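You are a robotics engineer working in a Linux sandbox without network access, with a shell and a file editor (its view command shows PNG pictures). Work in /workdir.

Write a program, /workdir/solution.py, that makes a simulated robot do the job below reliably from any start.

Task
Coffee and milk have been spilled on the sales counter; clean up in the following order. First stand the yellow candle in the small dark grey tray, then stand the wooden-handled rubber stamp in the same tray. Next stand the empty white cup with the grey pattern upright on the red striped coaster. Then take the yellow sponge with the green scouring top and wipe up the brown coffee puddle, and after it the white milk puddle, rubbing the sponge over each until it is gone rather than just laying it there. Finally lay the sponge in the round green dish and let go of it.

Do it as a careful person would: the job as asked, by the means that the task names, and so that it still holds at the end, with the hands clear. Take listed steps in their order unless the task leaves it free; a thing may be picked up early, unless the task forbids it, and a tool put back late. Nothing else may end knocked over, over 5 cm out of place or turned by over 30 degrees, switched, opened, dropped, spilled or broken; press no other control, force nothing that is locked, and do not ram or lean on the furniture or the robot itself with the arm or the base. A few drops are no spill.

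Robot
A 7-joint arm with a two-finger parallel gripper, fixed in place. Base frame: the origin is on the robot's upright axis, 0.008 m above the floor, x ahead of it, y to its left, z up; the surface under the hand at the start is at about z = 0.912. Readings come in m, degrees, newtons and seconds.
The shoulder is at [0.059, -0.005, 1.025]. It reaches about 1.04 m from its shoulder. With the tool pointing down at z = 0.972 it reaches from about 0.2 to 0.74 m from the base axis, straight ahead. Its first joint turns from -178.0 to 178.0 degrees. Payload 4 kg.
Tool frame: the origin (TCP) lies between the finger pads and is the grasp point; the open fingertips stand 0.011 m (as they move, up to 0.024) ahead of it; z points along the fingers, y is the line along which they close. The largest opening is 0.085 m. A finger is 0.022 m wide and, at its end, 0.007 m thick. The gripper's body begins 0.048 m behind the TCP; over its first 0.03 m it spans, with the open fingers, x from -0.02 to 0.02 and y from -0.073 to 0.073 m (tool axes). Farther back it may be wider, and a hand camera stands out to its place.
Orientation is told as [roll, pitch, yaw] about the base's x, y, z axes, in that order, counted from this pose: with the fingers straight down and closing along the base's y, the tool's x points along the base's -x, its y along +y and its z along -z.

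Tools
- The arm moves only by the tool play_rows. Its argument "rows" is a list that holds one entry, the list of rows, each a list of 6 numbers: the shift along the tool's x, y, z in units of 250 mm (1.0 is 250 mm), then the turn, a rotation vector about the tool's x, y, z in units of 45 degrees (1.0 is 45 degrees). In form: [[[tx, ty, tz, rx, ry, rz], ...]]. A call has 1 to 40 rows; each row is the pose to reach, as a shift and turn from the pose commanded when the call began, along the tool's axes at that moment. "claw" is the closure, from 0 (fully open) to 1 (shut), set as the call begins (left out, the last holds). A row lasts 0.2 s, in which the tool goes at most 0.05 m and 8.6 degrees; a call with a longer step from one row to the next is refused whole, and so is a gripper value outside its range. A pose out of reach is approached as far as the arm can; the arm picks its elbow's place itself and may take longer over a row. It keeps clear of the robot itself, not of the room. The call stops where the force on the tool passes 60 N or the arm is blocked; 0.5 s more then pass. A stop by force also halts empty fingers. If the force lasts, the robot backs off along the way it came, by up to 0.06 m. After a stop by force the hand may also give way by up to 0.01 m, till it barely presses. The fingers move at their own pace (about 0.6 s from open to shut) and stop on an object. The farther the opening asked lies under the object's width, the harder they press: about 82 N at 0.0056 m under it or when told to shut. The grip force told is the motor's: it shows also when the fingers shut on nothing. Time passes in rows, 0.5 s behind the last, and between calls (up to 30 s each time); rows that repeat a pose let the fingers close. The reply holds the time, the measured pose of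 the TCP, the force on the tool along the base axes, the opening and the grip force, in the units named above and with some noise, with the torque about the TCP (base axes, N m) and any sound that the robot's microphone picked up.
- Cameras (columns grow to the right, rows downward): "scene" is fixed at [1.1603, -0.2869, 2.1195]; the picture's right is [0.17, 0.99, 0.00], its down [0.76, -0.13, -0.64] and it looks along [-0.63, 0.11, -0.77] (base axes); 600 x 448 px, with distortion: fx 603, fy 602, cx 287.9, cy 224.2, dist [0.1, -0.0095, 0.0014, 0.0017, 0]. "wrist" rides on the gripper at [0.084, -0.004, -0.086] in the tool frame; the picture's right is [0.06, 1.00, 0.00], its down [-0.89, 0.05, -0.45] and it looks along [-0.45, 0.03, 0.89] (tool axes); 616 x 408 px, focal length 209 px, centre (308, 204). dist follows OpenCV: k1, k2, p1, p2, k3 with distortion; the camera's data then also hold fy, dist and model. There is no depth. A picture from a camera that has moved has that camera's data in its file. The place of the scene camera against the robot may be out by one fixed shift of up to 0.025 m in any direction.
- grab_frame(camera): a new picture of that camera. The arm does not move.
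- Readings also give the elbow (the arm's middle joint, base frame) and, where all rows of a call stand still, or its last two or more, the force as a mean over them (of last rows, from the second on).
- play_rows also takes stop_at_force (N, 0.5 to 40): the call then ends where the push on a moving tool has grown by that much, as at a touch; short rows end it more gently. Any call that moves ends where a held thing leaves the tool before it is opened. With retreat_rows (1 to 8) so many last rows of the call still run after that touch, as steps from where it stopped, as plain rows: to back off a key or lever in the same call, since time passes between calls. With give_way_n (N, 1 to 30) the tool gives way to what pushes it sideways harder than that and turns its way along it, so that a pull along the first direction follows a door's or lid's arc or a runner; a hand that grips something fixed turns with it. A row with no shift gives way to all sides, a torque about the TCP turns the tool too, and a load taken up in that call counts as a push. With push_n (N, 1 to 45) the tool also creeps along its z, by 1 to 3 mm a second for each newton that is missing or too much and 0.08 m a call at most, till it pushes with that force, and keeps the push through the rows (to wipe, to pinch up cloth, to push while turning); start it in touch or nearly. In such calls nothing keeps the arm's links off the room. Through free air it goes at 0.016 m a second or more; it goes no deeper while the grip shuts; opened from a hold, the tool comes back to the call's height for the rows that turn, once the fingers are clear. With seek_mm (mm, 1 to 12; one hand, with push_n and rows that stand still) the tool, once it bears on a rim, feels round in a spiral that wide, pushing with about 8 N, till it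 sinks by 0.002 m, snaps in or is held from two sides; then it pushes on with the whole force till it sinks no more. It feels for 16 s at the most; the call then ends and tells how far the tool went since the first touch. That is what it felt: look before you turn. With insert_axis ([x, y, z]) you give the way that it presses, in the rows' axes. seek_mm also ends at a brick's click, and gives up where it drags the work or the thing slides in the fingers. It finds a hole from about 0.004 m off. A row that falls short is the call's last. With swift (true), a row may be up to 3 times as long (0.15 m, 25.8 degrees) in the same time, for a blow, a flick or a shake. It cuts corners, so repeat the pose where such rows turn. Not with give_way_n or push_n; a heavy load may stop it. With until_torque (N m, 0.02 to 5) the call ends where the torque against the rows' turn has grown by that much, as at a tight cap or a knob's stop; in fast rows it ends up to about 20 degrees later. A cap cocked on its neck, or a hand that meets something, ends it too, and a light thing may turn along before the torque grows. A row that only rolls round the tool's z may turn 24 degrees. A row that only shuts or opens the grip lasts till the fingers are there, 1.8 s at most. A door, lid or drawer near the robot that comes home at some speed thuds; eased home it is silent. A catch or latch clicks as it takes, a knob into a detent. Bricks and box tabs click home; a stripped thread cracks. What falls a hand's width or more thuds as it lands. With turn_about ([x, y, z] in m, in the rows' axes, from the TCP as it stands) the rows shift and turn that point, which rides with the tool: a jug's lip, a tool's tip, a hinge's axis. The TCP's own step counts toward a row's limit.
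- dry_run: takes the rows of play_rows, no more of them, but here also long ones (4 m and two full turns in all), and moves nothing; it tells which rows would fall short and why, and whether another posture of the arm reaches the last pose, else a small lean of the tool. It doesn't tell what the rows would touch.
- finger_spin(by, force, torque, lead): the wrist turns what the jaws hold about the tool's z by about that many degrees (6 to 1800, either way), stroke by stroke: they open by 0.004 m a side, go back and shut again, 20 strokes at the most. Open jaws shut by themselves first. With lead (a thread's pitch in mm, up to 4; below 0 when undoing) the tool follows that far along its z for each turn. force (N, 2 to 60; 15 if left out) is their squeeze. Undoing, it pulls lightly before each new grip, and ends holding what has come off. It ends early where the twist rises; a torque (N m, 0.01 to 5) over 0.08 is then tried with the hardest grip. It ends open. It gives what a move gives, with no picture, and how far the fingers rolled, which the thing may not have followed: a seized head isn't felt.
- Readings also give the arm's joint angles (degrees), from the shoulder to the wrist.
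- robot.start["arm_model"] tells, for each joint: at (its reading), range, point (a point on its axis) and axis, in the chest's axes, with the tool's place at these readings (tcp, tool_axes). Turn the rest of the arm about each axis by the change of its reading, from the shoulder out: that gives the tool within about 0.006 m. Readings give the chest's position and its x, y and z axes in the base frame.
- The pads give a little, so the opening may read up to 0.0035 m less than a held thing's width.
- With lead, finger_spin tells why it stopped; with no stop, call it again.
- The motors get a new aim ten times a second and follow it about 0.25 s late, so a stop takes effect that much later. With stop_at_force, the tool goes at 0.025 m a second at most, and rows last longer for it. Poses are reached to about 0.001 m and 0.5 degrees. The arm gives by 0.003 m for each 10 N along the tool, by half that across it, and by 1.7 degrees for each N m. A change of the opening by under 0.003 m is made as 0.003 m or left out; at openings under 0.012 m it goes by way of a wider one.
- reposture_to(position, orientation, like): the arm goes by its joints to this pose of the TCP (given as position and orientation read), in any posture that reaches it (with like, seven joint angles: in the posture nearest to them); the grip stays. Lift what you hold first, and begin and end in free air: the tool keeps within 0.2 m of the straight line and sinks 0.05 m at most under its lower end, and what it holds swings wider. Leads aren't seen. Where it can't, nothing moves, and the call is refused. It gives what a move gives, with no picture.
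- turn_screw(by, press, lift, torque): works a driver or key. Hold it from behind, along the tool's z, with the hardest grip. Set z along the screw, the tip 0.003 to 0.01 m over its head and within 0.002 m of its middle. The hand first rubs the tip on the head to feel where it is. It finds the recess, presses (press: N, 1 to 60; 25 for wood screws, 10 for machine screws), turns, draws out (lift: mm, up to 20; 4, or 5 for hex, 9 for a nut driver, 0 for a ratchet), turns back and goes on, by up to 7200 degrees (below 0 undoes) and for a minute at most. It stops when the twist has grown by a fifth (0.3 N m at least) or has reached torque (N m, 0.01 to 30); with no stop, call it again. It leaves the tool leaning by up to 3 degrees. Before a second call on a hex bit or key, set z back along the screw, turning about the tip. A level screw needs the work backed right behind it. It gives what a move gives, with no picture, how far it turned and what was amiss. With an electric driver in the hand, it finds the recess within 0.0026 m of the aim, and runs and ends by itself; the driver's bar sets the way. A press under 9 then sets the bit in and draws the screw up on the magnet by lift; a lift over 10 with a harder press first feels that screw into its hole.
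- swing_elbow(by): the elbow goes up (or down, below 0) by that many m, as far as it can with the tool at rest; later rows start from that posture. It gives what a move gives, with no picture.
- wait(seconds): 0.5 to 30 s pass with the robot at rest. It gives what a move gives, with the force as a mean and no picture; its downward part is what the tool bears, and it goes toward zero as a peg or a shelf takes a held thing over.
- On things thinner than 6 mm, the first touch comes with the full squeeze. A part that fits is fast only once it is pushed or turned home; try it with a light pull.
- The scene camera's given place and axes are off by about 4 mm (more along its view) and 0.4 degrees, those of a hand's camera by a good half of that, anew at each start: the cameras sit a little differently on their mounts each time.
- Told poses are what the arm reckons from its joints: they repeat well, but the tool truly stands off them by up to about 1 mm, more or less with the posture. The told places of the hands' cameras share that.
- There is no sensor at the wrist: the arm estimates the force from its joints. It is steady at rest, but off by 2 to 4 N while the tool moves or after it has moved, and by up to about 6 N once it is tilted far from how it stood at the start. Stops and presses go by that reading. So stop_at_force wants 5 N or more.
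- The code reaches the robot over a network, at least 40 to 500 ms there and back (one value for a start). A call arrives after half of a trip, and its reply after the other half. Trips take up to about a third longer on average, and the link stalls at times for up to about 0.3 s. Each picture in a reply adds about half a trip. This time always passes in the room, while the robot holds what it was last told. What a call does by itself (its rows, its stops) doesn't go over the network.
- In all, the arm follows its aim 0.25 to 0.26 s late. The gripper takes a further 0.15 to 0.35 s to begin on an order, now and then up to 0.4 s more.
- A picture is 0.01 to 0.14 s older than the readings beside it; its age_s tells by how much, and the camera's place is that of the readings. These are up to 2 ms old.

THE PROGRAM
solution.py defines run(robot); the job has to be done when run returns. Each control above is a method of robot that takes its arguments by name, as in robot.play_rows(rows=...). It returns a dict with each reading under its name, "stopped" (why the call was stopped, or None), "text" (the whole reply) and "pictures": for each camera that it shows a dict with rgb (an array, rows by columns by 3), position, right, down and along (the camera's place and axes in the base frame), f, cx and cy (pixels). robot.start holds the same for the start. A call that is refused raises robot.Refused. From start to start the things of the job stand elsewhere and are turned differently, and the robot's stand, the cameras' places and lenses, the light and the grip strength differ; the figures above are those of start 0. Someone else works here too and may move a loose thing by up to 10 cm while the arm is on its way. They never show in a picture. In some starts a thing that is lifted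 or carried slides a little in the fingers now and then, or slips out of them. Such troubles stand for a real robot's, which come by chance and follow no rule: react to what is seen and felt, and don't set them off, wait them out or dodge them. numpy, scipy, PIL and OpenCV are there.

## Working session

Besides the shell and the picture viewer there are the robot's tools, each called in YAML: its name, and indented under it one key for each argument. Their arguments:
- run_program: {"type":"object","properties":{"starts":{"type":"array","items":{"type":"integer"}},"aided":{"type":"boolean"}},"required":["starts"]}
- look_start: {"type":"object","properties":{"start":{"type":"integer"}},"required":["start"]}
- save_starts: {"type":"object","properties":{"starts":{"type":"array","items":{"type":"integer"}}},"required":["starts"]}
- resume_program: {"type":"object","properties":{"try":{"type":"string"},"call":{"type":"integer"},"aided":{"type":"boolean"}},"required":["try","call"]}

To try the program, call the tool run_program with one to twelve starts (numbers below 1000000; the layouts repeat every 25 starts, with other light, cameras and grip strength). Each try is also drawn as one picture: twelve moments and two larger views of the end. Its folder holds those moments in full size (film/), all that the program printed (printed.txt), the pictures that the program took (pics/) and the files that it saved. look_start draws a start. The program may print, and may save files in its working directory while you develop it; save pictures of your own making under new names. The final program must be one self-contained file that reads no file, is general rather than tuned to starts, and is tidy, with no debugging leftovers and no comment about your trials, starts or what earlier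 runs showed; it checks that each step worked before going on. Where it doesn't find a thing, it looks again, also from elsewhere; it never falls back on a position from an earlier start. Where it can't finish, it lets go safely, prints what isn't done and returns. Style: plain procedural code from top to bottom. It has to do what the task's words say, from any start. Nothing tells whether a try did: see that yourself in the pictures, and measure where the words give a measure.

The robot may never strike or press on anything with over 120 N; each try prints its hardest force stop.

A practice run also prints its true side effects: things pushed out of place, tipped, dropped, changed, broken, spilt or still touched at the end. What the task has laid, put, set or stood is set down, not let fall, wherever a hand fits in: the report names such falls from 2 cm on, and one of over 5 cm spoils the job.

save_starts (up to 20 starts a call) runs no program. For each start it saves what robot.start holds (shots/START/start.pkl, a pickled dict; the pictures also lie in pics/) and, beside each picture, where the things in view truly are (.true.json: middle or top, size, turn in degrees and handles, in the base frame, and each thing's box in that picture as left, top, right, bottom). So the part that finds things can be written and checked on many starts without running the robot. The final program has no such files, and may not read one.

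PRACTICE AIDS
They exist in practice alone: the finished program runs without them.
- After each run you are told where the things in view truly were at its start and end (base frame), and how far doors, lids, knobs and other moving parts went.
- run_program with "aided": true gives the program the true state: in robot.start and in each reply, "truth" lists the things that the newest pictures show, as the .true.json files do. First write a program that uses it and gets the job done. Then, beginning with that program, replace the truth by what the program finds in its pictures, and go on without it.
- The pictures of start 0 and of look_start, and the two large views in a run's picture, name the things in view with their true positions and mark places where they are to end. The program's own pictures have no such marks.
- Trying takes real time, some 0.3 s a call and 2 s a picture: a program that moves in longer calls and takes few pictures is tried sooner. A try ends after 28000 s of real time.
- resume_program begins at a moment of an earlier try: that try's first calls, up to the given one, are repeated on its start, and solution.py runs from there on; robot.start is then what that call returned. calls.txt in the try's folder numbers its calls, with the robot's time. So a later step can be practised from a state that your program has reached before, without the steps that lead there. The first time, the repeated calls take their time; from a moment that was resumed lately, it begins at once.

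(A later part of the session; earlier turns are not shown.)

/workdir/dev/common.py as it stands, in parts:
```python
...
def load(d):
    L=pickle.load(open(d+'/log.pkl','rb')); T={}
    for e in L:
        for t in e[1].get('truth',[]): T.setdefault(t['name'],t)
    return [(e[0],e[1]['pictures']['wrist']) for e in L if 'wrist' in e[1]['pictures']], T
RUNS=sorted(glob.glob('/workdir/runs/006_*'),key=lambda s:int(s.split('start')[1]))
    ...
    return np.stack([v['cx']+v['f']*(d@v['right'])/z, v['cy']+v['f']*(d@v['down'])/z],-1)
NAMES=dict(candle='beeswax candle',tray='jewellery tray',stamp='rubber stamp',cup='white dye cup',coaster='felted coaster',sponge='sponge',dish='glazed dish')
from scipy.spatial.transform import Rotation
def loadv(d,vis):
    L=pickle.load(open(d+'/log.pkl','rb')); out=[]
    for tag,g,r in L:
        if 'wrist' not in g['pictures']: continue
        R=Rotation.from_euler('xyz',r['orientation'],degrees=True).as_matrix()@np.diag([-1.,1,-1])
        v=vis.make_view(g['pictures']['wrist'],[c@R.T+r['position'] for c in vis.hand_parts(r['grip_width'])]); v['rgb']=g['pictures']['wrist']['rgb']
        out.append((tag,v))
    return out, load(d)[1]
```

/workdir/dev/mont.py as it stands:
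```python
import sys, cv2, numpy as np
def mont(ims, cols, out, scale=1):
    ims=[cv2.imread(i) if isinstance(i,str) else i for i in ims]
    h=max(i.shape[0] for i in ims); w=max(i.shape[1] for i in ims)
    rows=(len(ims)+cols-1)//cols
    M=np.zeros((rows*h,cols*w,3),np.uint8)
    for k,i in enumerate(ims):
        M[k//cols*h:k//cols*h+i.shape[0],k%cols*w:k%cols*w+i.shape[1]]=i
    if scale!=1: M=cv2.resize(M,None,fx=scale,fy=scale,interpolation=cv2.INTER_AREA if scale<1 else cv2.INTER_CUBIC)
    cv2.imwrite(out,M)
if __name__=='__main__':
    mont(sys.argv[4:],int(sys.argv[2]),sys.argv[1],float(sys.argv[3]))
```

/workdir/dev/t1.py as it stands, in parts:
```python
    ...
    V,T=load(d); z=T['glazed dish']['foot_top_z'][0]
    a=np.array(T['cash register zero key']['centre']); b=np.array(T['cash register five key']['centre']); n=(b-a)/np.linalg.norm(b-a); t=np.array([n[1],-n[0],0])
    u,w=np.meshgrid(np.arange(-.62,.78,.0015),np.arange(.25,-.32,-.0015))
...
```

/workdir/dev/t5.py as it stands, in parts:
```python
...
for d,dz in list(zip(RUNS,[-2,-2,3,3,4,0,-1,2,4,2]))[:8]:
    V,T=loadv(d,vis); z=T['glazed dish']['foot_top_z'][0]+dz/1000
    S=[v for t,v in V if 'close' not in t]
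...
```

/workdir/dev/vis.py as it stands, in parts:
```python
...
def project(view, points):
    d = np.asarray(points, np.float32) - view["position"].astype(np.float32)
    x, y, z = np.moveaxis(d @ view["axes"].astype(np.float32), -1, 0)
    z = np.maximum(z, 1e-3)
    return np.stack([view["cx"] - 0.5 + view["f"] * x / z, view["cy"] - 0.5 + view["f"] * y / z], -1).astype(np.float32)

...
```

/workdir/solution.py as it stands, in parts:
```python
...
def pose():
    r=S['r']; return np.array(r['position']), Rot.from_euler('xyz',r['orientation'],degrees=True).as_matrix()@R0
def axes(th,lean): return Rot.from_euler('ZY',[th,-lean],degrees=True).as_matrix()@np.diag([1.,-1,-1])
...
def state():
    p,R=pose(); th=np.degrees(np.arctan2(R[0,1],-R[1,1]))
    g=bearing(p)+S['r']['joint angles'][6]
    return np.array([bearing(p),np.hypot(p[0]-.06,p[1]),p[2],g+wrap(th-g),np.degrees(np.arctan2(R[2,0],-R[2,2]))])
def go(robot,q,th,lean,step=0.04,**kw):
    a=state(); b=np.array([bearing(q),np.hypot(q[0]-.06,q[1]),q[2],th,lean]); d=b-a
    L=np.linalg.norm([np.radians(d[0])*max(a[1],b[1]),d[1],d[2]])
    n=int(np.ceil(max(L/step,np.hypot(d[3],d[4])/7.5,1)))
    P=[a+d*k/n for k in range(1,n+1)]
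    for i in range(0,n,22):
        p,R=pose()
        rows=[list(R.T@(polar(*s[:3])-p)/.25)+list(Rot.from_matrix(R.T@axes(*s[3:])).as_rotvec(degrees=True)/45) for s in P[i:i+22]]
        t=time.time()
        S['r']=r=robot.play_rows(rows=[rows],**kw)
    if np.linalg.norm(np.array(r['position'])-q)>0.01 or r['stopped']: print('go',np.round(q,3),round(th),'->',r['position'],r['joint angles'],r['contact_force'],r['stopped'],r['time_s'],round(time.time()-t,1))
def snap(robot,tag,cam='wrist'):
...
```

View /workdir/dev/a.png

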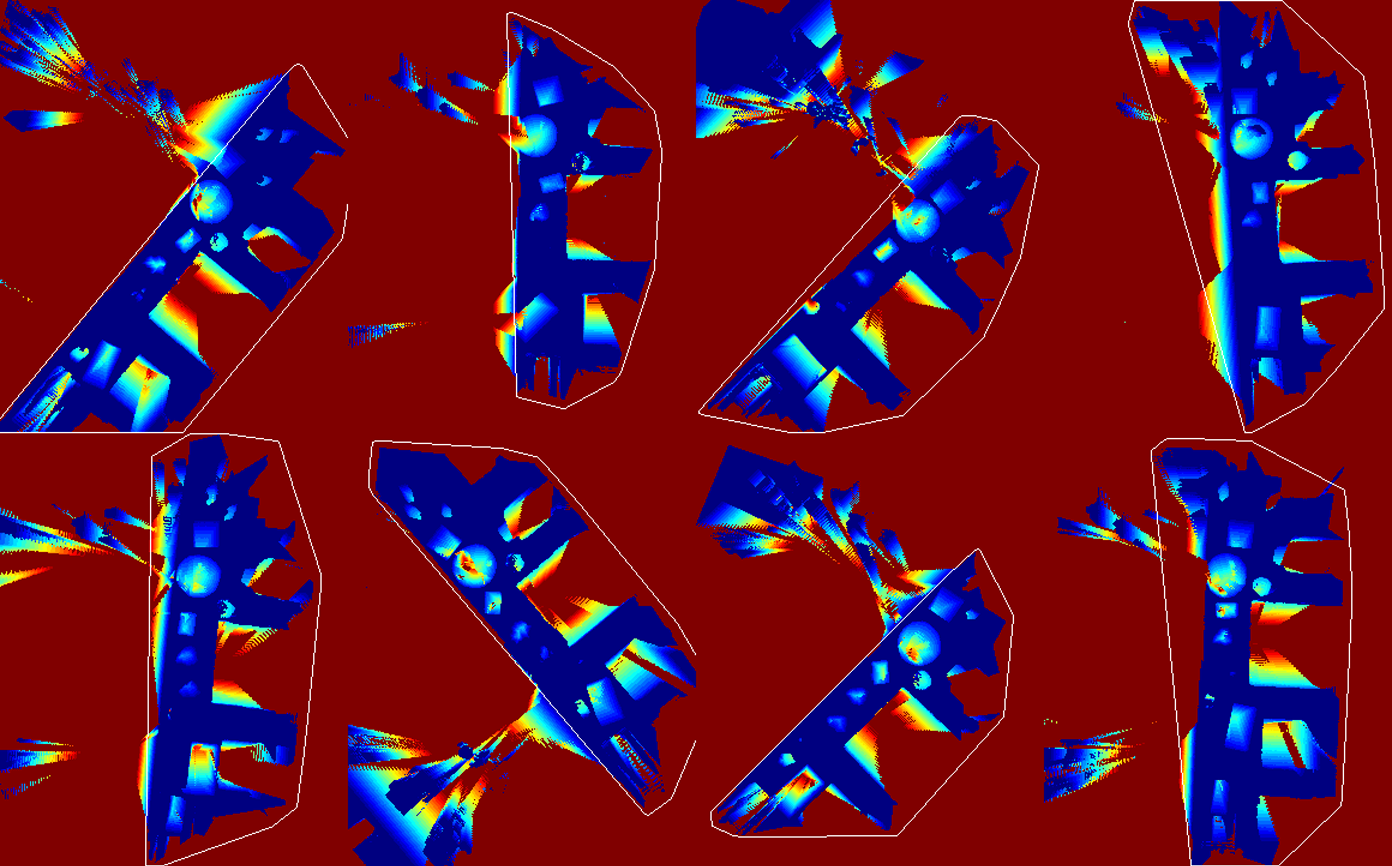

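```bash
cd /workdir; cat > dev/t6.py <<'E'
from common import *
import vis,json
A=np.zeros((2,150,300)); N=A.copy()
for d in RUNS:
    V,T=loadv(d,vis); z=T['glazed dish']['foot_top_z'][0]
    a=np.array(T['cash register zero key']['centre']); b=np.array(T['cash register cash key']['centre']); 
    ang=np.arctan2(*(b-a)[1::-1])+np.pi/2-np.arctan2(.014,.175); n=np.array([np.cos(ang),np.sin(ang),0]); t=np.array([n[1],-n[0],0]); a[2]=z
    for tag,v in V:
        gx,gy=cv2.Sobel(v['log'],-1,1,0)/8,cv2.Sobel(v['log'],-1,0,1)/8
        g=np.tanh(np.sqrt((gx**2+gy**2).sum(-1))/.15)
        for k,(e,o,rng,off) in enumerate(((n,t,np.linspace(-.05,.2,12),-.2),(t,n,np.linspace(0,.15,12),-.22))):
            u,h=np.meshgrid(np.arange(300)*.002+off,.28-np.arange(150)*.002)
            for s in rng:
                q=vis.project(v,a+u[...,None]*e+s*o+h[...,None]*[0,0,1]).clip(-9,2000)
                m=cv2.remap(v['seen'],q,None,1); A[k]+=cv2.remap(g,q,None,1)*m; N[k]+=m
ims=[]
for k,off in enumerate((-.2,-.22)):
    x=A[k]/(N[k]+30); x=x-cv2.GaussianBlur(x,(0,0),8)
    im=cv2.resize(np.clip(x*1000+60,0,255).astype(np.uint8),None,fx=3,fy=3); im=cv2.cvtColor(im,8)
    for u in np.arange(-.2,.4,.05): cv2.putText(im,f'|{u:.2f}',(int((u-off)/.002*3),445),0,.35,(0,255,255)); im[::6,min(int((u-off)/.002*3),899)]=(0,160,0)
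    for h in np.arange(0,.27,.05): cv2.putText(im,f'{h:.2f}',(0,int((.28-h)/.002*3)),0,.35,(0,255,255)); im[int((.28-h)/.002*3),::6]=(0,160,0)
    ims.append(im)
mont(ims,1,'dev/a.png')
E
time python3 dev/t6.py
```

```text
real	0m13.527s
user	0m13.475s
sys	0m0.283s
```

View /workdir/dev/a.png

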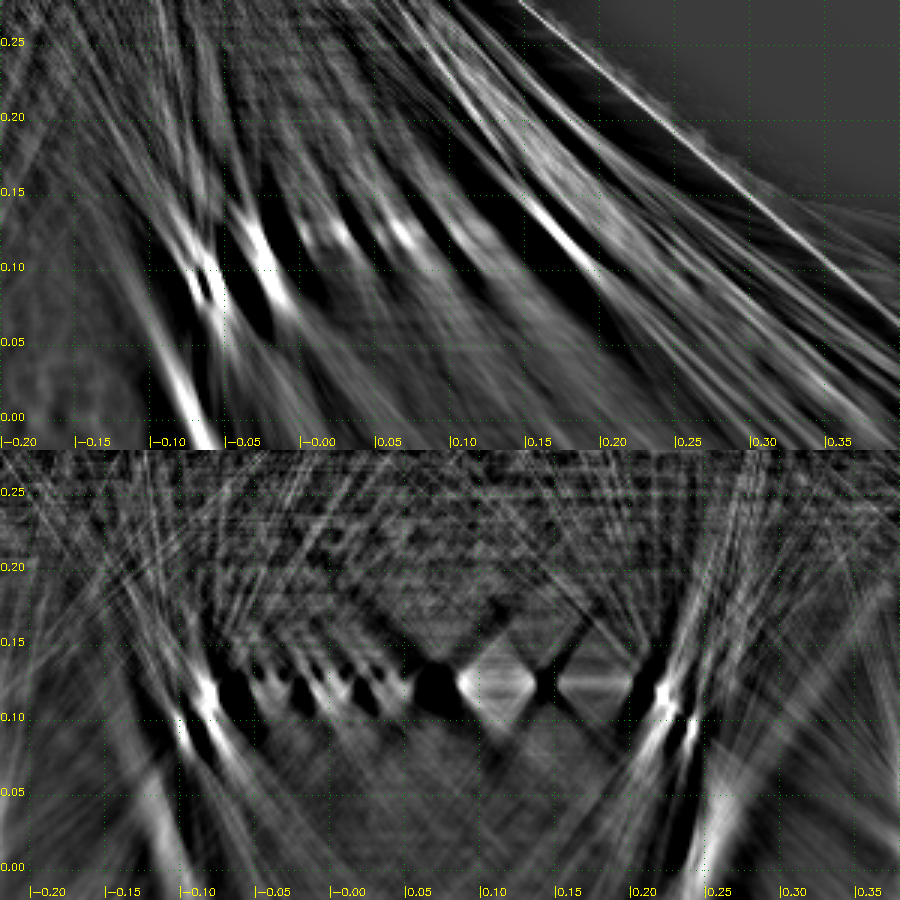

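```bash
cd /workdir; cat > dev/main.py <<'E'
"""Tidy the sales counter: candle and stamp into the tray, cup onto the coaster, wipe up, sponge into the dish.

Lengths are in metres and angles in degrees. A pose of the hand is [x, y, z, heading, lean, roll]: the heading is
the side that the hand camera stands out to, the lean is about the line on which the fingers close, and the roll is
across that line.
"""
import itertools

import cv2
import numpy as np
from scipy.spatial.transform import Rotation

# The arm.
SHOULDER = np.array([0.06, 0.0, 1.025])
UPPER_ARM, FOREARM, HAND = 0.421, 0.314, 0.31
FULL_OPENING = 0.085
CAMERA_IN_HAND = np.array([0.08, 0.0, -0.084])
FINGERS_DOWN = np.diag([-1.0, 1.0, -1.0])

# Level outlines by which things are found: (height, length, width). Without a width it is a circle.
OUTLINES = {
    "candle": [(0.089, 0.056, None)],
    "stamp": [(0.063, 0.030, None), (0.015, 0.061, 0.030)],
    "cup": [(0.075, 0.069, None), (0.075, 0.078, None)],
    "sponge": [(0.032, 0.090, 0.060)],
    "tray": [(0.016, 0.200, 0.110)],
    "coaster": [(0.006, 0.110, 0.110)],
    "dish": [(0.030, 0.182, None)],
    "keypad": [(0.115, 0.304, 0.210)],
}
# Ranges of hue (as a difference from the counter's wood), saturation and brightness (as shares of the wood's).
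COLOURS = {
    "wood": ((-9, 9), (0.5, 1.4), (0.55, 2)),
    "candle": ((8, 48), (0.3, 2), (0.25, 2)),
    "stamp": ((-2, 24), (0.5, 1.15), (0.15, 2)),
    "cup": ((-180, 180), (0, 0.62), (0.15, 2)),
    "sponge": ((50, 150), (0.4, 2), (0.05, 1.1)),
    "tray": ((-40, 40), (0, 0.66), (0.1, 0.75)),
    "coaster": ((-45, -11), (0.85, 2), (0.1, 1.2)),
    "dish": ((8, 45), (0.5, 1.5), (0.12, 1.05)),
    "keypad": ((-180, 180), (0, 0.5), (0.8, 3)),
    "coffee": ((-22, 8), (0.95, 2), (0.2, 0.8)),
    "milk": ((-180, 180), (0, 0.45), (0.6, 3)),
}
# Things to carry: height of the grasp, opening on the way in, width between the pads, opening asked to hold it.
GRASPS = {
    "candle": (0.068, 0.082, 0.056, 0.050),
    "stamp": (0.064, 0.056, 0.030, 0.022),
    "cup": (0.072, 0.034, 0.005, 0.0),
    "sponge": (0.032, 0.080, 0.060, 0.046),
}
INSIDE_HEIGHT = {"tray": 0.004, "coaster": 0.006, "dish": 0.007}
# The cash register and the wall behind it, from the keypad's middle: (front, back, half width, height).
REGISTER = [(-0.143, 0.25, 0.17, 0.092), (-0.107, 0.11, 0.153, 0.118), (-0.092, 0.06, 0.138, 0.135),
            (0.105, 0.22, 0.155, 0.23), (0.3, 1.0, 2.0, 0.3)]
SURE = 0.25
MAP_CELL = 0.005


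class Trouble(Exception):
    """A step went wrong in a way that another attempt may put right."""


# Geometry

def wrap(angle):
    return (angle + 180) % 360 - 180


def unit(angle):
    return np.array([np.cos(np.radians(angle)), np.sin(np.radians(angle))])


def bearing(point):
    return np.degrees(np.arctan2(point[1] - SHOULDER[1], point[0] - SHOULDER[0]))


def radius(point):
    return np.linalg.norm(point[:2] - SHOULDER[:2])


def around(angle, distance, z, lean):
    """The pose at that bearing and distance from the shoulder, with the camera outwards."""
    return np.array([*SHOULDER[:2] + distance * unit(angle), z, angle, lean, 0.0])


def tool_axes(pose):
    return Rotation.from_euler("ZYX", [pose[3], -pose[4], pose[5] + 180], degrees=True).as_matrix()


def grid(middle, span, cell):
    steps = np.arange(-round(span / cell), round(span / cell) + 1) * cell
    return np.dstack(np.meshgrid(middle[0] + steps, middle[1] + steps)).astype(np.float32)


MAP = grid((0.35, 0.0), 0.9, MAP_CELL)


def on_map(layer, xy):
    at = np.rint((xy[..., :2] - MAP[0, 0]) / MAP_CELL).astype(int).clip(0, len(MAP) - 1)
    return layer[at[..., 1], at[..., 0]]


def disc(size, cell=MAP_CELL):
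    return (np.linalg.norm(grid((0, 0), size, cell), axis=-1) <= size + cell / 4).astype(np.uint8)


def outside_by(xy, thing, outline):
    """How far points lie outside one of a thing's outlines; below zero they are inside."""
    _, length, width = outline
    offset = xy - thing["xy"]
    if width is None:
        return np.linalg.norm(offset, axis=-1) - thing["scale"] * length / 2
    return np.maximum(np.abs(offset @ unit(thing["yaw"])) - thing["scale"] * length / 2,
                      np.abs(offset @ unit(thing["yaw"] + 90)) - thing["scale"] * width / 2)


def spare_reach(pose):
    """How much farther the arm could stretch at this pose; below zero the pose is out of reach."""
    along = tool_axes(pose)[:, 2]
    wrist = pose[:3] - HAND * along
    distance = np.linalg.norm(wrist - SHOULDER)
    fold = np.arccos(np.clip((distance ** 2 + FOREARM ** 2 - UPPER_ARM ** 2) / (2 * distance * FOREARM), -1, 1))
    slope = np.arcsin((wrist[2] - SHOULDER[2]) / distance) - fold
    bend = np.degrees(np.arccos(along @ [*np.cos(slope) * unit(bearing(wrist)), np.sin(slope)]))
    if bend > 113 or distance < 0.29 or abs(pose[3] - bearing(wrist)) > 162:
        return -0.05
    return UPPER_ARM + FOREARM - 0.012 - distance


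def hand_parts(opening):
    """Corners of the gripper's convex parts in tool axes, each from two sections (half x, inner y, outer y, z)."""
    y = opening / 2
    tip = 0.024 - 0.013 * (max(opening, 0) / FULL_OPENING) ** 2.5
    pad = ((0.012, y, y + 0.008, tip), (0.014, y, y + 0.016, tip - 0.040))
    link = ((0.020, y - 0.002, y + 0.022, tip - 0.038), (0.020, y / 2, 0.063 + y / 4, tip - 0.070))
    knuckle = (link[1], (0.020, 0.0, 0.063 + y / 4, -0.078))
    palm = ((0.024, 0.0, 0.035, -0.047), (0.040, 0.0, 0.045, -0.075))
    return [np.array([(sx * x, side * v, z) for x, a, b, z in part for sx in (-1, 1) for v in (a, b)])
            for part in (pad, link, knuckle, palm) for side in (-1, 1)]


def hand_points(opening):
    """Points on the outside of the gripper, the wrist and the cameras, in tool axes."""
    points = [part[:4] + share * (part[4:] - part[:4]) for part in hand_parts(opening) for share in (0, 0.33, 0.67, 1)]
    points.append([(*0.047 * unit(a), z) for a in range(0, 360, 30) for z in (-0.1, -0.14, -0.2)])
    points.append(list(itertools.product((0.06, 0.085, 0.11), (-0.028, 0, 0.028), (-0.07, -0.11))))
    points.append(list(itertools.product((0.075,), (-0.048, 0, 0.048), (-0.135,))))
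    return np.vstack(points)


# Motion

def measured(job):
    turn = Rotation.from_euler("xyz", job["reading"]["orientation"], degrees=True).as_matrix()
    return np.array(job["reading"]["position"]), turn @ FINGERS_DOWN


def here(job):
    position, axes = measured(job)
    heading, lean, roll = Rotation.from_matrix(axes).as_euler("ZYX", degrees=True)
    by_joint = bearing(position) + job["reading"]["joint angles"][6]
    return np.array([*position, by_joint + wrap(heading - by_joint), -lean, wrap(roll - 180)])


def raised(pose, by):
    return pose + [0, 0, by, 0, 0, 0]


def steps_to(start, goal, speed, turn=38):
    change = goal - start
    count = int(np.ceil(5 * max(np.linalg.norm(change[:3]) / speed, np.linalg.norm(change[3:]) / turn, 0.2)))
    return [start + change * k / count for k in range(1, count + 1)]


def play(job, poses, **options):
    """Run through the poses, one a row. Returns why the arm stopped early, or None."""
    while poses:
        position, axes = measured(job)
        count = min(40, sum(1 for _ in itertools.takewhile(lambda p: abs(p[3] - poses[0][3]) < 160, poses)))
        rows = [[*axes.T @ (p[:3] - position) / 0.25,
                 *Rotation.from_matrix(axes.T @ tool_axes(p)).as_rotvec(degrees=True) / 45] for p in poses[:count]]
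        job["reading"] = job["robot"].play_rows(rows=[np.array(rows).tolist()], **options)
        if job["held"] and not holds(job, job["held"]):
            name, job["held"] = job["held"], None
            job["things"][name]["xy"] = here(job)[:2]
            raise Trouble(f"the {name} slipped out of the fingers")
        if job["reading"]["stopped"]:
            return job["reading"]["stopped"]
        if np.linalg.norm(measured(job)[0] - poses[count - 1][:3]) > 0.015:
            return "it fell short of its aim"
        poses = poses[count:]
    return None


def move(job, *goals, speed=0.15, **options):
    poses = [here(job)]
    for goal in goals:
        poses += steps_to(poses[-1], goal, speed)
    stopped = play(job, poses[1:], **options)
    if stopped:
        raise Trouble(f"the arm stopped: {stopped}")


def travel(job, goal):
    """Go up, round the shoulder above everything on the counter, and on to the goal."""
    start = here(job)
    high = job["counter"] + 0.21
    if np.linalg.norm(goal[:2] - start[:2]) < 0.25 and min(start[2], goal[2]) > high:
        return move(job, goal, speed=0.2)
    way = []
    for share in np.linspace(0, 1, 2 + int(abs(bearing(goal) - bearing(start)) / 25)):
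        pose = start + share * (goal - start)
        angle, distance = (a + share * (b - a) for a, b in ((bearing(start), bearing(goal)), (radius(start), radius(goal))))
        pose[:3] = around(angle, distance, max(pose[2], high), 0)[:3]
        way.append(within_reach(pose))
    return move(job, *way, goal, speed=0.2)


def within_reach(pose):
    """The pose, drawn in towards the shoulder as far as is needed."""
    pose = pose.copy()
    while spare_reach(pose) < 0 and radius(pose) > 0.4:
        pose[:2] -= 0.01 * unit(bearing(pose))
    return pose


def set_opening(job, opening):
    job["reading"] = job["robot"].play_rows(rows=[[[0.0] * 6] * 4], claw=float(np.clip(1 - opening / FULL_OPENING, 0, 1)))


def holds(job, name):
    _, _, width, asked = GRASPS[name]
    return asked + 0.0012 < job["reading"]["grip_width"] < width + 0.008


def touch_down(job, depth):
    """Lower the hand gently, by that much at most, until it is borne. Returns whether it was."""
    lowest = raised(here(job), -depth)
    unloaded = job["reading"]["contact_force"][2]
    for _ in range(4):
        stopped = play(job, steps_to(here(job), lowest, 0.008), stop_at_force=6)
        if job["reading"]["contact_force"][2] - unloaded > 4:
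            return True
        if not stopped:
            break
    return False


# Pictures

def project(view, points):
    x, y, z = np.moveaxis((np.asarray(points, np.float32) - view["position"]) @ view["axes"], -1, 0)
    scale = np.float32(view["f"]) / np.maximum(z, 1e-3)
    return np.stack([view["cx"] - 0.5 + x * scale, view["cy"] - 0.5 + y * scale], -1).astype(np.float32)


def held_corners(job):
    """Points round the held thing, in tool axes."""
    name = job["held"]
    if name == "sponge":
        return np.array(list(itertools.product((-0.052, 0.052), (-0.034, 0.034), (-0.004, 0.036))))
    size = OUTLINES[name][-1][1] / 2 + 0.004
    heights = np.array([-0.005, OUTLINES[name][0][0] + 0.003]) - GRASPS[name][0]
    upright = [(*size * unit(a) + job["grasp"]["offset"], z) for a in range(0, 360, 30) for z in heights]
    return upright @ tool_axes([0, 0, 0, 0, job["grasp"]["pose"][4], 0])


def make_view(job, picture):
    """A hand camera picture with its colours set against the wood's, and what the hand hides marked."""
    rgb = cv2.GaussianBlur(np.asarray(picture["rgb"], np.float32) / 255, (0, 0), 0.7)
    view = {key: picture[key] for key in ("f", "cx", "cy")}
    view["position"] = np.array(picture["position"], np.float32)
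    view["axes"] = np.array([picture["right"], picture["down"], picture["along"]], np.float32).T
    position, axes = measured(job)
    seen = np.ones(rgb.shape[:2], np.uint8)
    for corners in hand_parts(job["reading"]["grip_width"]) + ([held_corners(job)] if job["held"] else []):
        pixels = project(view, position + corners @ axes.T).clip(-5000, 5000).astype(np.int32)
        cv2.fillConvexPoly(seen, cv2.convexHull(pixels), 0)
    view["seen"] = cv2.erode(seen, np.ones((13, 13))).astype(np.float32)
    hue, saturation, value = cv2.split(cv2.cvtColor(rgb, cv2.COLOR_RGB2HSV))
    wood = (hue > 10) & (hue < 36) & (saturation > 0.45) & (seen > 0)
    if wood.mean() > 0.01:
        wood &= value > 0.7 * np.percentile(value[wood], 97)
        job["wood"] = [np.median(channel[wood]) for channel in (hue, saturation, value)]
    view["tone"] = np.dstack([wrap(hue - job["wood"][0]), saturation / job["wood"][1], value / job["wood"][2]])
    view["log"] = np.log(rgb + 0.12)
    return view


def snap(job):
    return make_view(job, job["robot"].grab_frame(camera="wrist")["pictures"]["wrist"])


def look_at(job, xy, distance=0.34):
    """Take a picture of a place on the counter, keeping whatever is held level."""
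    pose = here(job) if job["held"] else around(bearing(xy), 0, 0, np.interp(radius(xy), (0.3, 0.45, 0.8), (10, 22, 35)))
    axes = tool_axes(pose)
    pose[:3] = [*xy, job["counter"]] - axes @ (CAMERA_IN_HAND + distance * np.array([-0.21, 0, 0.98]))
    travel(job, within_reach(pose))
    return snap(job)


def coloured(view, name):
    low, high = np.array(COLOURS[name], float).T
    return (cv2.inRange(view["tone"], low, high) > 0).astype(np.float32)


def from_above(view, xy, z, *images):
    """What is seen of a level plane, then each of the images laid out on that plane."""
    where = project(view, np.dstack([xy, np.full(xy.shape[:2], z, np.float32)])).clip(-9, 2000)
    return [cv2.remap(image, where, None, cv2.INTER_LINEAR) for image in (view["seen"], *images)]


# Finding things

def edges_and_colour(views, name, xy, z, cell):
    """On a level plane: edges that the views agree on (by doubled angle), the thing's colour, and what is seen."""
    edges = np.zeros(xy.shape, np.float32)
    colour, total = np.zeros((2, *xy.shape[:2]), np.float32)
    for view in views:
        seen, log, fits = from_above(view, xy, z, view["log"], coloured(view, name))
        above = float(view["position"][2] - z)
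        weight = cv2.erode(seen, np.ones((5, 5))) / (1 + ((xy - view["position"][:2]) ** 2).sum(-1) / above ** 2) ** 2
        per_pixel = max(1.0, above / view["f"] / cell) / 8
        log = cv2.GaussianBlur(log, (0, 0), 0.7)
        dx, dy = cv2.Sobel(log, -1, 1, 0, scale=per_pixel), cv2.Sobel(log, -1, 0, 1, scale=per_pixel)
        xx, yy, mixed = (dx * dx).sum(-1), (dy * dy).sum(-1), (dx * dy).sum(-1)
        edges += np.dstack([xx - yy, 2 * mixed]) * (weight / (cv2.dilate(xx + yy, None) + 0.03 ** 2))[..., None]
        colour += fits * weight
        total += weight
    return edges / (total[..., None] + 0.01), colour / (total + 0.01), total / (total + 0.01)


def template(length, width, yaw, cell):
    """Kernels of an outline: its line, its normal's direction, its inside, and the stretch that each cell is on."""
    xy = grid((0, 0), np.hypot(length, width or 0) / 2 + 3 * cell, cell)
    if width is None:
        distance, normal = np.linalg.norm(xy, axis=-1) - length / 2, np.arctan2(xy[..., 1], xy[..., 0])
        stretch = np.floor(normal / np.pi * 3) % 6
    else:
        u, v = xy @ unit(yaw), xy @ unit(yaw + 90)
        past_end, past_side = np.abs(u) - length / 2, np.abs(v) - width / 2
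        distance, normal = np.maximum(past_end, past_side), np.radians(yaw + 90 * (past_side > past_end))
        stretch = np.where(past_side > past_end, 2 + (v > 0), u > 0)
    return np.exp(-0.5 * (distance / (0.7 * cell)) ** 2), normal, (distance < 0) / (distance < 0).sum(), stretch


def spread(image, kernel):
    return cv2.filter2D(image, -1, kernel.astype(np.float32), borderType=cv2.BORDER_CONSTANT)


def match(views, name, foot, middle, span, cell, yaws, scales, all_round):
    """For places round the middle, the best (score, yaw, scale). With all_round, every stretch has to show."""
    xy = grid(middle, span + OUTLINES[name][-1][1] * 0.8, cell)
    layers = [edges_and_colour(views, name, xy, foot + height, cell) for height, _, _ in OUTLINES[name]]
    best = np.zeros((*xy.shape[:2], 3))
    for yaw, scale in itertools.product(yaws if OUTLINES[name][-1][2] else [0], scales):
        outline, colour = [], []
        for (_, length, width), (edges, fits, seen) in zip(OUTLINES[name], layers):
            line, normal, inside, stretch = template(length * scale, width and width * scale, yaw, cell)
            for part in [line * (stretch == k) for k in np.unique(stretch)] if all_round else [line]:
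                part = part / part.sum()
                shown = spread(edges[..., 0], part * np.cos(2 * normal)) + spread(edges[..., 1], part * np.sin(2 * normal))
                outline.append(np.log(np.clip(shown + 0.2 * (1 - spread(seen, part)), 0.02, 0.6)))
            colour.append(spread(fits, inside) / np.maximum(spread(seen, inside), 0.2))
        score = np.exp(np.mean(outline, 0)) * np.minimum(np.mean(colour, 0) / 0.8, 1)
        better = score > best[..., 0]
        best[better, 0], best[better, 1:] = score[better], (yaw, scale)
    best[np.abs(xy - middle).max(-1) > span] = 0
    return xy, best


def search_cell(name):
    return float(np.interp(OUTLINES[name][-1][1], (0.078, 0.09, 0.2, 0.3), (0.0025, 0.004, 0.004, 0.006)))


def foot_height(job, name, xy):
    """The height of what a thing at that place stands on."""
    for holder, height in INSIDE_HEIGHT.items():
        if name in GRASPS and holder in job["things"] and outside_by(xy, job["things"][holder], OUTLINES[holder][0]) < 0:
            return job["counter"] + height
    return job["counter"]


def refine(job, views, name, guess):
    xy, fits = match(views, name, foot_height(job, name, guess["xy"]), guess["xy"], 0.009, search_cell(name) / 2,
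                     guess["yaw"] + np.arange(-6, 7, 1.5), guess["scale"] + np.array([-0.03, 0, 0.03]), True)
    at = np.unravel_index(fits[..., 0].argmax(), xy.shape[:2])
    score, yaw, scale = fits[at]
    return {"xy": xy[at].astype(float), "yaw": yaw, "scale": scale if name == "tray" else 1.0, "score": score}


def find(job, views, name, middle=(0.35, 0.0), span=0.8):
    """The likeliest place of a thing on the counter, with its score."""
    scales = (0.93, 1.0, 1.07) if name == "tray" else (1.0,)
    yaws = range(0, 180, 6 if OUTLINES[name][-1][1] > 0.15 else 10)
    xy, fits = match(views, name, job["counter"], np.array(middle), span, search_cell(name), yaws, scales, False)
    fits[~on_map(job["top"], xy)] = 0
    found, enough = [{"score": 0.0}], 0.55 * fits[..., 0].max()
    while len(found) <= 10 and fits[..., 0].max() > enough:
        at = np.unravel_index(fits[..., 0].argmax(), xy.shape[:2])
        found.append(refine(job, views, name, {"xy": xy[at], "yaw": fits[at][1], "scale": fits[at][2]}))
        fits[np.linalg.norm(xy - xy[at], axis=-1) < 0.025] = 0
    return max(found, key=lambda thing: thing["score"])


def sweep(job):
    """Pictures of the whole counter, from near and far in turn."""
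    views = []
    for k, angle in enumerate(np.linspace(-75, 75, 11) * (1 if bearing(here(job)) < 0 else -1)):
        travel(job, around(angle, 0.33, 1.22, 10) if k % 2 else around(angle, 0.45, 1.25, 27))
        views.append(snap(job))
    return views


def locate(job, name):
    """Look for a thing where it was last seen, then from round about, then over the whole counter."""
    for again in (False, True):
        if again and not job["held"]:
            job["things"][name] = find(job, sweep(job), name)
        if "xy" not in job["things"][name]:
            continue
        xy, views = job["things"][name]["xy"], []
        for side, distance in ((0, 0.34), (0.07, 0.36), (-0.07, 0.36)):
            views.append(look_at(job, xy + side * unit(bearing(xy) + 90), distance))
            found = find(job, views[-2:], name, xy, 0.14 + abs(side))
            if found["score"] > SURE and (side or np.linalg.norm(found["xy"] - xy) < 0.015):
                job["things"][name] = found
                return found
    raise Trouble(f"the {name} was not found")


def counter_height(views):
    """The height at which the grain of the wood coincides in all views."""
    xy = grid((0.4, 0), 0.7, 0.004)
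    images = [(view["log"][..., 1].copy(), coloured(view, "wood")) for view in views]

    def agreement(z):
        total = squares = count = 0
        for view, pair in zip(views, images):
            seen, log, wood = from_above(view, xy, z, *pair)
            use = cv2.erode(seen, np.ones((7, 7))) * (cv2.blur(wood, (9, 9)) > 0.4)
            grain = np.tanh((log - cv2.GaussianBlur(log, (0, 0), 2)) / 0.02) * use
            total, squares, count = total + grain, squares + grain ** 2, count + use
        return (total ** 2 - squares).sum() / (squares * (count - 1)).sum()

    z = max(np.arange(0.86, 0.98, 0.004), key=agreement)
    return float(max(z + np.linspace(-0.003, 0.003, 7), key=agreement))


def height_bound(job, views):
    """How high things on the map can be at most: a line of sight that ends on bare wood passes over them."""
    heights = np.arange(0, 0.165, 0.01)
    free = np.zeros((len(heights), *MAP.shape[:2]), bool)
    for view in views:
        wood = cv2.morphologyEx(coloured(view, "wood") * view["seen"], cv2.MORPH_OPEN, np.ones((5, 5)))
        for k, height in enumerate(heights):
            free[k] |= from_above(view, MAP, job["counter"] + height, wood)[1] > 0.9
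    clear = free[:-3] & free[1:-2] & free[2:-1] & free[3:]
    clear[-1] = True
    return heights[clear.argmax(0)].astype(np.float32)


def colour_share(job, views, name, xy):
    """For places on the counter, the share of the views that show that colour there."""
    layers = np.array([from_above(view, xy, job["counter"], coloured(view, name) * view["seen"]) for view in views])
    return layers[:, 1].sum(0) / (layers[:, 0].sum(0) + 0.01)


def find_puddle(job, views, name, allowed):
    """The points of the largest patch of that colour that lies flat in the allowed part of the map."""
    wet = ((colour_share(job, views, name, MAP) > 0.55) & allowed).astype(np.uint8)
    wet = cv2.morphologyEx(cv2.morphologyEx(wet, cv2.MORPH_CLOSE, disc(0.005)), cv2.MORPH_OPEN, disc(0.005))
    wood = colour_share(job, views, "wood", MAP)
    count, labels = cv2.connectedComponents(wet)
    best, most = np.zeros((0, 2)), 0.1
    for patch in ((labels == k).astype(np.uint8) for k in range(1, count)):
        rim = cv2.dilate(patch, disc(0.015)) > cv2.dilate(patch, disc(0.005))
        points = MAP[patch > 0]
        score = wood[rim].mean() * min(cv2.distanceTransform(patch, cv2.DIST_L2, 3).max() * MAP_CELL / 0.022, 1) ** 2
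        if score > most and np.ptp(points, axis=0).max() < 0.15:
            best, most = points.astype(float), score
    return best


def survey(job):
    """Take up a working posture and map the counter: its height, the fixtures, the things and the puddles."""
    start = here(job)
    move(job, within_reach(raised(start, max(1.2 - start[2], 0))), claw=0.0)
    pose = around(bearing(start), 0.4, 1.25, 25)
    orientation = Rotation.from_matrix(tool_axes(pose) @ FINGERS_DOWN).as_euler("xyz", degrees=True)
    job["reading"] = job["robot"].reposture_to(position=pose[:3].tolist(), orientation=orientation.tolist(),
                                               like=[float(pose[3]), 0, 0, 70, 0, 90, 0])
    views = sweep(job)
    job["counter"] = counter_height(views)
    keypad = find(job, views, "keypad")
    if keypad["score"] < 0.12:
        raise Trouble("the cash register was not found")
    job["inward"] = min((wrap(keypad["yaw"] + turn) for turn in (-90, 90)), key=lambda a: abs(a - bearing(keypad["xy"])))
    depth, across = ((MAP - keypad["xy"]) @ unit(job["inward"] + turn) for turn in (0, 90))
    wood = colour_share(job, views, "wood", MAP) > 0.7
    edge = np.percentile(depth[wood & (np.abs(across) < 0.5) & (depth > -0.45)], 1)
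    fixtures = np.zeros(depth.shape, np.float32)
    for front, back, half_width, height in REGISTER:
        fixtures[(depth > front) & (depth < back) & (np.abs(across) < half_width)] = height
    job["top"] = (depth > edge - 0.01) & (fixtures == 0)
    unexplained = (depth > edge + 0.02) & (cv2.dilate(fixtures, disc(0.01)) == 0)
    for name in (*INSIDE_HEIGHT, *GRASPS):
        job["things"][name] = thing = find(job, views, name)
        if thing["score"] > 0:
            unexplained &= outside_by(MAP, thing, OUTLINES[name][-1]) > 0.008
    for name in ("coffee", "milk"):
        job["puddles"][name] = points = find_puddle(job, views, name, unexplained)
    for points in job["puddles"].values():
        if len(points):
            unexplained &= np.linalg.norm(MAP - points.mean(0), axis=-1) > 0.06
    others = cv2.morphologyEx(height_bound(job, views) * unexplained, cv2.MORPH_OPEN, disc(0.01))
    job["fixtures"] = np.maximum(fixtures, np.where(others > 0, np.maximum(others, 0.05), 0)).astype(np.float32)


# Planning

def obstacles(job, *but):
    """The heights on the counter without the named things, grown by several margins: (margin, heights)."""
    heights = job["fixtures"].copy()
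    for name, thing in job["things"].items():
        for outline in OUTLINES[name] if name not in but and "xy" in thing else ():
            top = outline[0] + (0.015 if name in ("stamp", "candle") else 0)
            heights = np.maximum(heights, np.float32(top) * (outside_by(MAP, thing, outline) < 0.002))
    return [(margin, cv2.dilate(heights, disc(margin))) for margin in (0.005, 0.01, 0.02, 0.035)]


def crowding(job, heights, points):
    """A cost for points (in the last two axes) that come near obstacles; from about 10 on they may touch."""
    cost = 0
    for (margin, layer), weight in zip(heights, (3000, 500, 80, 15)):
        under = on_map(layer, points)
        depth = np.where(under > 0, under + margin + job["counter"] - points[..., 2], 0).max(-1)
        cost = cost + weight * (np.clip(depth, 0, 0.01) + 0.1 * np.maximum(depth, 0))
    return cost


def pose_cost(job, heights, points, pose):
    spare = min(spare_reach(pose), spare_reach(raised(pose, 0.07)))
    if spare < 0:
        return 1000 - 1000 * spare
    cramped = crowding(job, heights, pose[:3] + points @ tool_axes(pose).T)
    return cramped + 15 * max(0.08 - spare, 0) + (abs(pose[3] - bearing(pose)) / 150) ** 2 + abs(pose[5]) / 8


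def hand_pose(job, name, xy, heading, lean, roll, offset):
    """The hand's pose for a thing that stands at xy, at that offset (along and across the heading) from the hand."""
    position = xy - offset[0] * unit(heading) - offset[1] * unit(heading + 90)
    return np.array([*position, foot_height(job, name, xy) + GRASPS[name][0], heading, lean, roll])


def spots(job, name, holder):
    """Where the thing may be set down: in the tray an end that is free, else the middle."""
    place = job["things"][holder]
    if holder != "tray":
        return [place["xy"]]
    reach = place["scale"] * OUTLINES["tray"][0][1] / 2 - (0.048 if name == "candle" else 0.053)
    ends = [place["xy"] + side * reach * unit(place["yaw"]) for side in (-1, 1)]
    other = job["things"]["stamp" if name == "candle" else "candle"]
    if "xy" in other and outside_by(other["xy"], place, OUTLINES["tray"][0]) < 0:
        return [max(ends, key=lambda end: np.linalg.norm(end - other["xy"]))]
    return ends


def plan_release(job, name, holder, lean, offset, heights):
    """The cheapest (cost, pose) at which to let go of a thing that is held in that way."""
    points = hand_points(GRASPS[name][1])
    poses = [hand_pose(job, name, xy, bearing(xy) + turn, lean, 0, offset)
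             for xy in spots(job, name, holder) for turn in range(-150, 151, 15)]
    return min(((pose_cost(job, heights, points, pose), pose) for pose in poses), key=lambda pair: pair[0])


def plan_grasp(job, name, holder):
    """The grasp that leaves the most room and reach, both here and where the thing is to go."""
    thing, points = job["things"][name], hand_points(GRASPS[name][1])
    heights, at_holder = obstacles(job, name), obstacles(job, name, holder)
    headings, leans, rolls = bearing(thing["xy"]) + np.arange(-150, 151, 10), (0, 10, 20, 30, 40), (0,)
    if name == "sponge":
        headings, leans, rolls = thing["yaw"] + np.arange(-360, 361, 180), (0, 10, 20), range(-25, 26, 5)
    offsets = [(0, 0.037), (0, -0.037)] if name == "cup" else [(0, 0)]
    choices = []
    for lean, offset in itertools.product(leans, np.array(offsets)):
        later = plan_release(job, name, holder, lean, offset, at_holder)[0] + (lean / (5 if name == "sponge" else 40)) ** 2
        for heading, roll in itertools.product(headings, rolls):
            pose = hand_pose(job, name, thing["xy"], heading, lean, roll, offset)
            choices.append({"cost": later + pose_cost(job, heights, points, pose), "pose": pose, "offset": offset})
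    grasp = min(choices, key=lambda choice: choice["cost"])
    if grasp["cost"] >= 1000:
        raise Trouble(f"the {name} or the {holder} is out of reach")
    return grasp


# Picking up and setting down

def pick_up(job, name, holder):
    _, opening, _, asked = GRASPS[name]
    thing = locate(job, name)
    job["grasp"] = grasp = plan_grasp(job, name, holder)
    travel(job, raised(grasp["pose"], 0.07))
    close = refine(job, [snap(job)], name, thing)
    if close["score"] < 0.15 or np.linalg.norm(close["xy"] - thing["xy"]) > 0.008:
        raise Trouble(f"the {name} is no longer where it was")
    grasp["pose"][:2] += (close["xy"] - thing["xy"]) / 2
    set_opening(job, opening)
    if play(job, steps_to(here(job), grasp["pose"], 0.025), stop_at_force=9):
        move(job, raised(here(job), 0.05))
        raise Trouble(f"the hand met something on its way down to the {name}")
    set_opening(job, asked)
    if not holds(job, name):
        set_opening(job, opening)
        move(job, raised(here(job), 0.06))
        raise Trouble(f"the fingers missed the {name}")
    job["held"] = name


def carry(job, goal):
    """Bring the held thing over the goal pose, no higher than what is on the way calls for."""
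    name, start = job["held"], here(job)
    layer = obstacles(job, name)[1][1]
    points = np.vstack([hand_points(GRASPS[name][2]), held_corners(job)])
    way = steps_to(start, goal, 0.05)
    high = goal[2] + 0.025
    for pose in way:
        at = points @ tool_axes(pose).T
        high = max(high, job["counter"] + 0.018 + (on_map(layer, at[:, :2] + pose[:2]) - at[:, 2]).max())
    high = min(high, job["counter"] + 0.24)
    over = [within_reach(raised(pose, max(high - pose[2], 0))) for pose in (start, goal)]
    move(job, *over, raised(goal, min(high - goal[2], 0.06)), speed=0.1)


def let_go(job):
    name, job["held"] = job["held"], None
    pose, offset = here(job), job["grasp"]["offset"]
    job["things"][name]["xy"] = pose[:2] + offset[0] * unit(pose[3]) + offset[1] * unit(pose[3] + 90)
    set_opening(job, GRASPS[name][1])
    move(job, raised(pose, 0.065), speed=0.06)


def set_down(job, name, holder):
    for _ in range(3):
        grasp = job["grasp"]
        cost, pose = plan_release(job, name, holder, grasp["pose"][4], grasp["offset"], obstacles(job, name, holder))
        if cost >= 1000:
            raise Trouble(f"the {holder} is out of reach with this grasp")
        carry(job, pose)
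        seen = refine(job, [snap(job)], holder, job["things"][holder])
        if seen["score"] > 0.19:
            break
        locate(job, holder)
    else:
        raise Trouble(f"the {holder} was not seen under the {name}")
    move(job, raised(pose, 0.022), speed=0.06)
    if not touch_down(job, 0.036):
        raise Trouble(f"nothing bore the {name}")
    let_go(job)


def is_in(job, name, holder):
    """Look whether the thing stands well inside the holder."""
    place, thing = locate(job, holder), locate(job, name)
    return outside_by(thing["xy"], place, OUTLINES[holder][0]) < -0.033


# Wiping

def wipe(job, name):
    points = job["puddles"][name]
    middle = points.mean(0)
    heading = bearing(middle) + (160 if wrap(job["inward"] - bearing(middle)) < 0 else -160)
    pose = hand_pose(job, "sponge", middle, heading, 0, 0, (0, 0))
    for k in range(3):
        carry(job, pose)
        move(job, raised(pose, 0.012))
        touch_down(job, 0.025)
        p = here(job)
        t = np.array([*unit(job["inward"] + 90), 0, 0, 0, 0]) * 0.025
        move(job, p + t, p - t, p, speed=0.06, push_n=8)
        move(job, raised(here(job), 0.05))
        look_at(job, middle, 0.28)
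        job["robot"].grab_frame(camera="scene")


def run(robot):
    job = {"robot": robot, "reading": robot.start, "held": None, "things": {}, "puddles": {}, "counter": 0.93,
           "wood": (26, 0.66, 0.8), "top": np.ones(MAP.shape[:2], bool)}
    survey(job)
    for name, holder in (("candle", "tray"), ("stamp", "tray"), ("cup", "coaster")):
        locate(job, holder)
        pick_up(job, name, holder)
        set_down(job, name, holder)
        print(is_in(job, name, holder))
    pick_up(job, "sponge", "dish")
    wipe(job, "coffee")
    wipe(job, "milk")
    set_down(job, "sponge", "dish")
    print(is_in(job, "sponge", "dish"))
E
cat > dev/shim.py <<'E'


# ---- development shim (not part of the final program)
import pickle as _pk, traceback as _tb
_TR = []
def _f(x):
    if isinstance(x, dict):
        return 'job' if 'robot' in x else 'view' if 'tone' in x else '{' + ' '.join(f'{k}={_f(v)}' for k, v in x.items()) + '}'
    if isinstance(x, np.ndarray): return str(np.round(x.astype(float), 3).tolist()) if x.size <= 8 else f'arr{x.shape}'
    if isinstance(x, (list, tuple)): return '(' + ','.join(map(_f, x)) + ')' if len(x) <= 4 else f'list{len(x)}'
    if isinstance(x, (float, np.floating)): return f'{x:.3f}'
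    return str(x)
def _trace(name):
    fn = globals()[name]
    def g(*a, **k):
        _trace.depth += 1
        try: r = fn(*a, **k)
        finally: _trace.depth -= 1
        if _trace.depth == 0: _TR.append(f"   {name} {' '.join(x for x in a if isinstance(x, str))} -> {_f(r)}")
        return r
    globals()[name] = g
_trace.depth = 0
for _n in 'find refine plan_grasp plan_release counter_height find_puddle plan_strokes residue sponge_in_hand find_lying'.split():
    if _n in globals(): _trace(_n)
class _Rec:
    def __init__(s, robot): s.r = robot; s.start = robot.start; s.Refused = robot.Refused; s.log = [('start', {}, robot.start)]
    def __getattr__(s, n):
        def call(**k):
            try: r = getattr(s.r, n)(**k)
            except s.Refused as e:
                s.log.append((n, k, str(e))); _TR.append(f'{len(s.log)-1} {n} REFUSED {e}'); raise
            s.log.append((n, k, r))
            o = {a: b for a, b in k.items() if a not in ('rows', 'position', 'orientation', 'like')}
            _TR.append(f"{len(s.log)-1} {n[:4]} {_f(o)}" + ('' if 'position' not in r else f" t{r['time_s']} {_f(np.array(r['position']))} {[round(x) for x in r['orientation']]} F{r['contact_force']} w{r['grip_width']} g{r['grip_force']} {r['stopped'] or ''} {[v for a, v in r.items() if 'sound' in a or 'hear' in a] or ''}").replace(', ', ','))
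            return r
        return call
_run = run
_print = print
def print(*a):
    _TR.append('PRINT ' + ' '.join(map(str, a))); _print(*a)
def run(robot):
    rec = _Rec(robot)
    try: _run(rec)
    finally:
        _pk.dump(rec.log, open('rec.pkl', 'wb')); open('trace.txt', 'w').write('\n'.join(_TR) + '\n')
E
cat > dev/build.sh <<'E'
cat /workdir/dev/main.py /workdir/dev/shim.py > /workdir/solution.py; python3 -c "import sys; sys.path.insert(0,'/workdir'); import solution"
E
sh dev/build.sh
```

```text
(no output)
```

run_program:
  starts: [13]
  aided: true

```text
start 13: the program crashed; ended at 94 s after 40 calls; force stops 0; side effects: sale candle is still touched; counter sponge was laid on the spill, not wiped over it; picture: runs/007_start13/film.png
truly, at the start (base frame, m): beeswax candle middle [0.374, -0.258, 0.955], turned -58.0 degrees; jewellery tray middle [0.492, -0.495, 0.919], turned -96.0 degrees; rubber stamp middle [0.378, -0.418, 0.949], turned 120.0 degrees; white dye cup middle [0.584, 0.172, 0.948], turned 159.0 degrees; felted coaster middle [0.509, 0.483, 0.913], turned 180.0 degrees; sponge middle [0.429, 0.11, 0.926]; glazed dish middle [0.476, 0.306, 0.925], turned 173.0 degrees; cash register zero key middle [0.613, 0.014, 1.034], slid to -0.0 (shut 0.0, open 0.006); cash register one key middle [0.655, 0.05, 1.034], slid to -0.0 (shut 0.0, open 0.006); cash register two key middle [0.651, 0.01, 1.034], slid to -0.0 (shut 0.0, open 0.006); cash register three key middle [0.646, -0.029, 1.034], slid to -0.0 (shut 0.0, open 0.006); cash register four key middle [0.693, 0.046, 1.034], slid to -0.0 (shut 0.0, open 0.006); cash register open key middle [0.615, -0.097, 1.034], slid to -0.0 (shut 0.0, open 0.006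); cash register five key middle [0.688, 0.006, 1.034], slid to -0.0 (shut 0.0, open 0.006); cash register six key middle [0.684, -0.033, 1.034], slid to -0.0 (shut 0.0, open 0.006); cash register seven key middle [0.73, 0.042, 1.034], slid to -0.0 (shut 0.0, open 0.006)
truly, at the end (base frame, m): beeswax candle middle [0.496, -0.439, 0.961], turned -33.0 degrees; jewellery tray middle [0.492, -0.495, 0.919], turned -96.0 degrees; rubber stamp middle [0.378, -0.418, 0.949], turned 120.0 degrees; white dye cup middle [0.584, 0.172, 0.948], turned 159.0 degrees; felted coaster middle [0.509, 0.483, 0.913], turned 180.0 degrees; sponge middle [0.429, 0.11, 0.926]; glazed dish middle [0.476, 0.306, 0.925], turned 173.0 degrees; price scanner middle [0.654, -0.483, 0.96], turned -96.0 degrees; gift voucher middle [0.381, -0.69, 0.916], turned -100.0 degrees; cash register cash key middle [0.608, -0.161, 1.034], slid to -0.0 (shut 0.0, open 0.006); cash register card key middle [0.658, -0.166, 1.034], slid to -0.0 (shut 0.0, open 0.006); payment tray middle [0.374, -0.755, 0.919], turned -96.0 degrees; price scanner cord middle [0.828, -0.554, 0.928]; cash register open key middle [0.615, -0.097, 1.034], slid to -0.0 (shut 0.0, open 0.006); card reader middle [0.622, -0.781, 0.96], turned -96.0 degrees; cash register void key middle [0.665, -0.102, 1.034], slid to -0.0 (shut 0.0, open 0.006)
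truly, parts that move: cash register zero key slides from 0 (shut) to 6 (open) mm: -0 at the start, -0 to -0 on the way, -0 at the end; cash register one key slides from 0 (shut) to 6 (open) mm: -0 at the start, -0 to -0 on the way, -0 at the end; cash register two key slides from 0 (shut) to 6 (open) mm: -0 at the start, -0 to -0 on the way, -0 at the end; cash register three key slides from 0 (shut) to 6 (open) mm: -0 at the start, -0 to -0 on the way, -0 at the end; cash register four key slides from 0 (shut) to 6 (open) mm: -0 at the start, -0 to -0 on the way, -0 at the end; cash register open key slides from 0 (shut) to 6 (open) mm: -0 at the start, -0 to -0 on the way, -0 at the end; cash register five key slides from 0 (shut) to 6 (open) mm: -0 at the start, -0 to -0 on the way, -0 at the end; cash register six key slides from 0 (shut) to 6 (open) mm: -0 at the start, -0 to -0 on the way, -0 at the end
Traceback (most recent call last):
  File "solution.py", line 745, in run
    try: _run(rec)
         ~~~~^^^^^
  File "solution.py", line 696, in run
    set_down(job, name, holder)
    ~~~~~~~~^^^^^^^^^^^^^^^^^^^
  File "solution.py", line 660, in set_down
    raise Trouble(f"nothing bore the {name}")
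<run_path>.Trouble: nothing bore the candle
```

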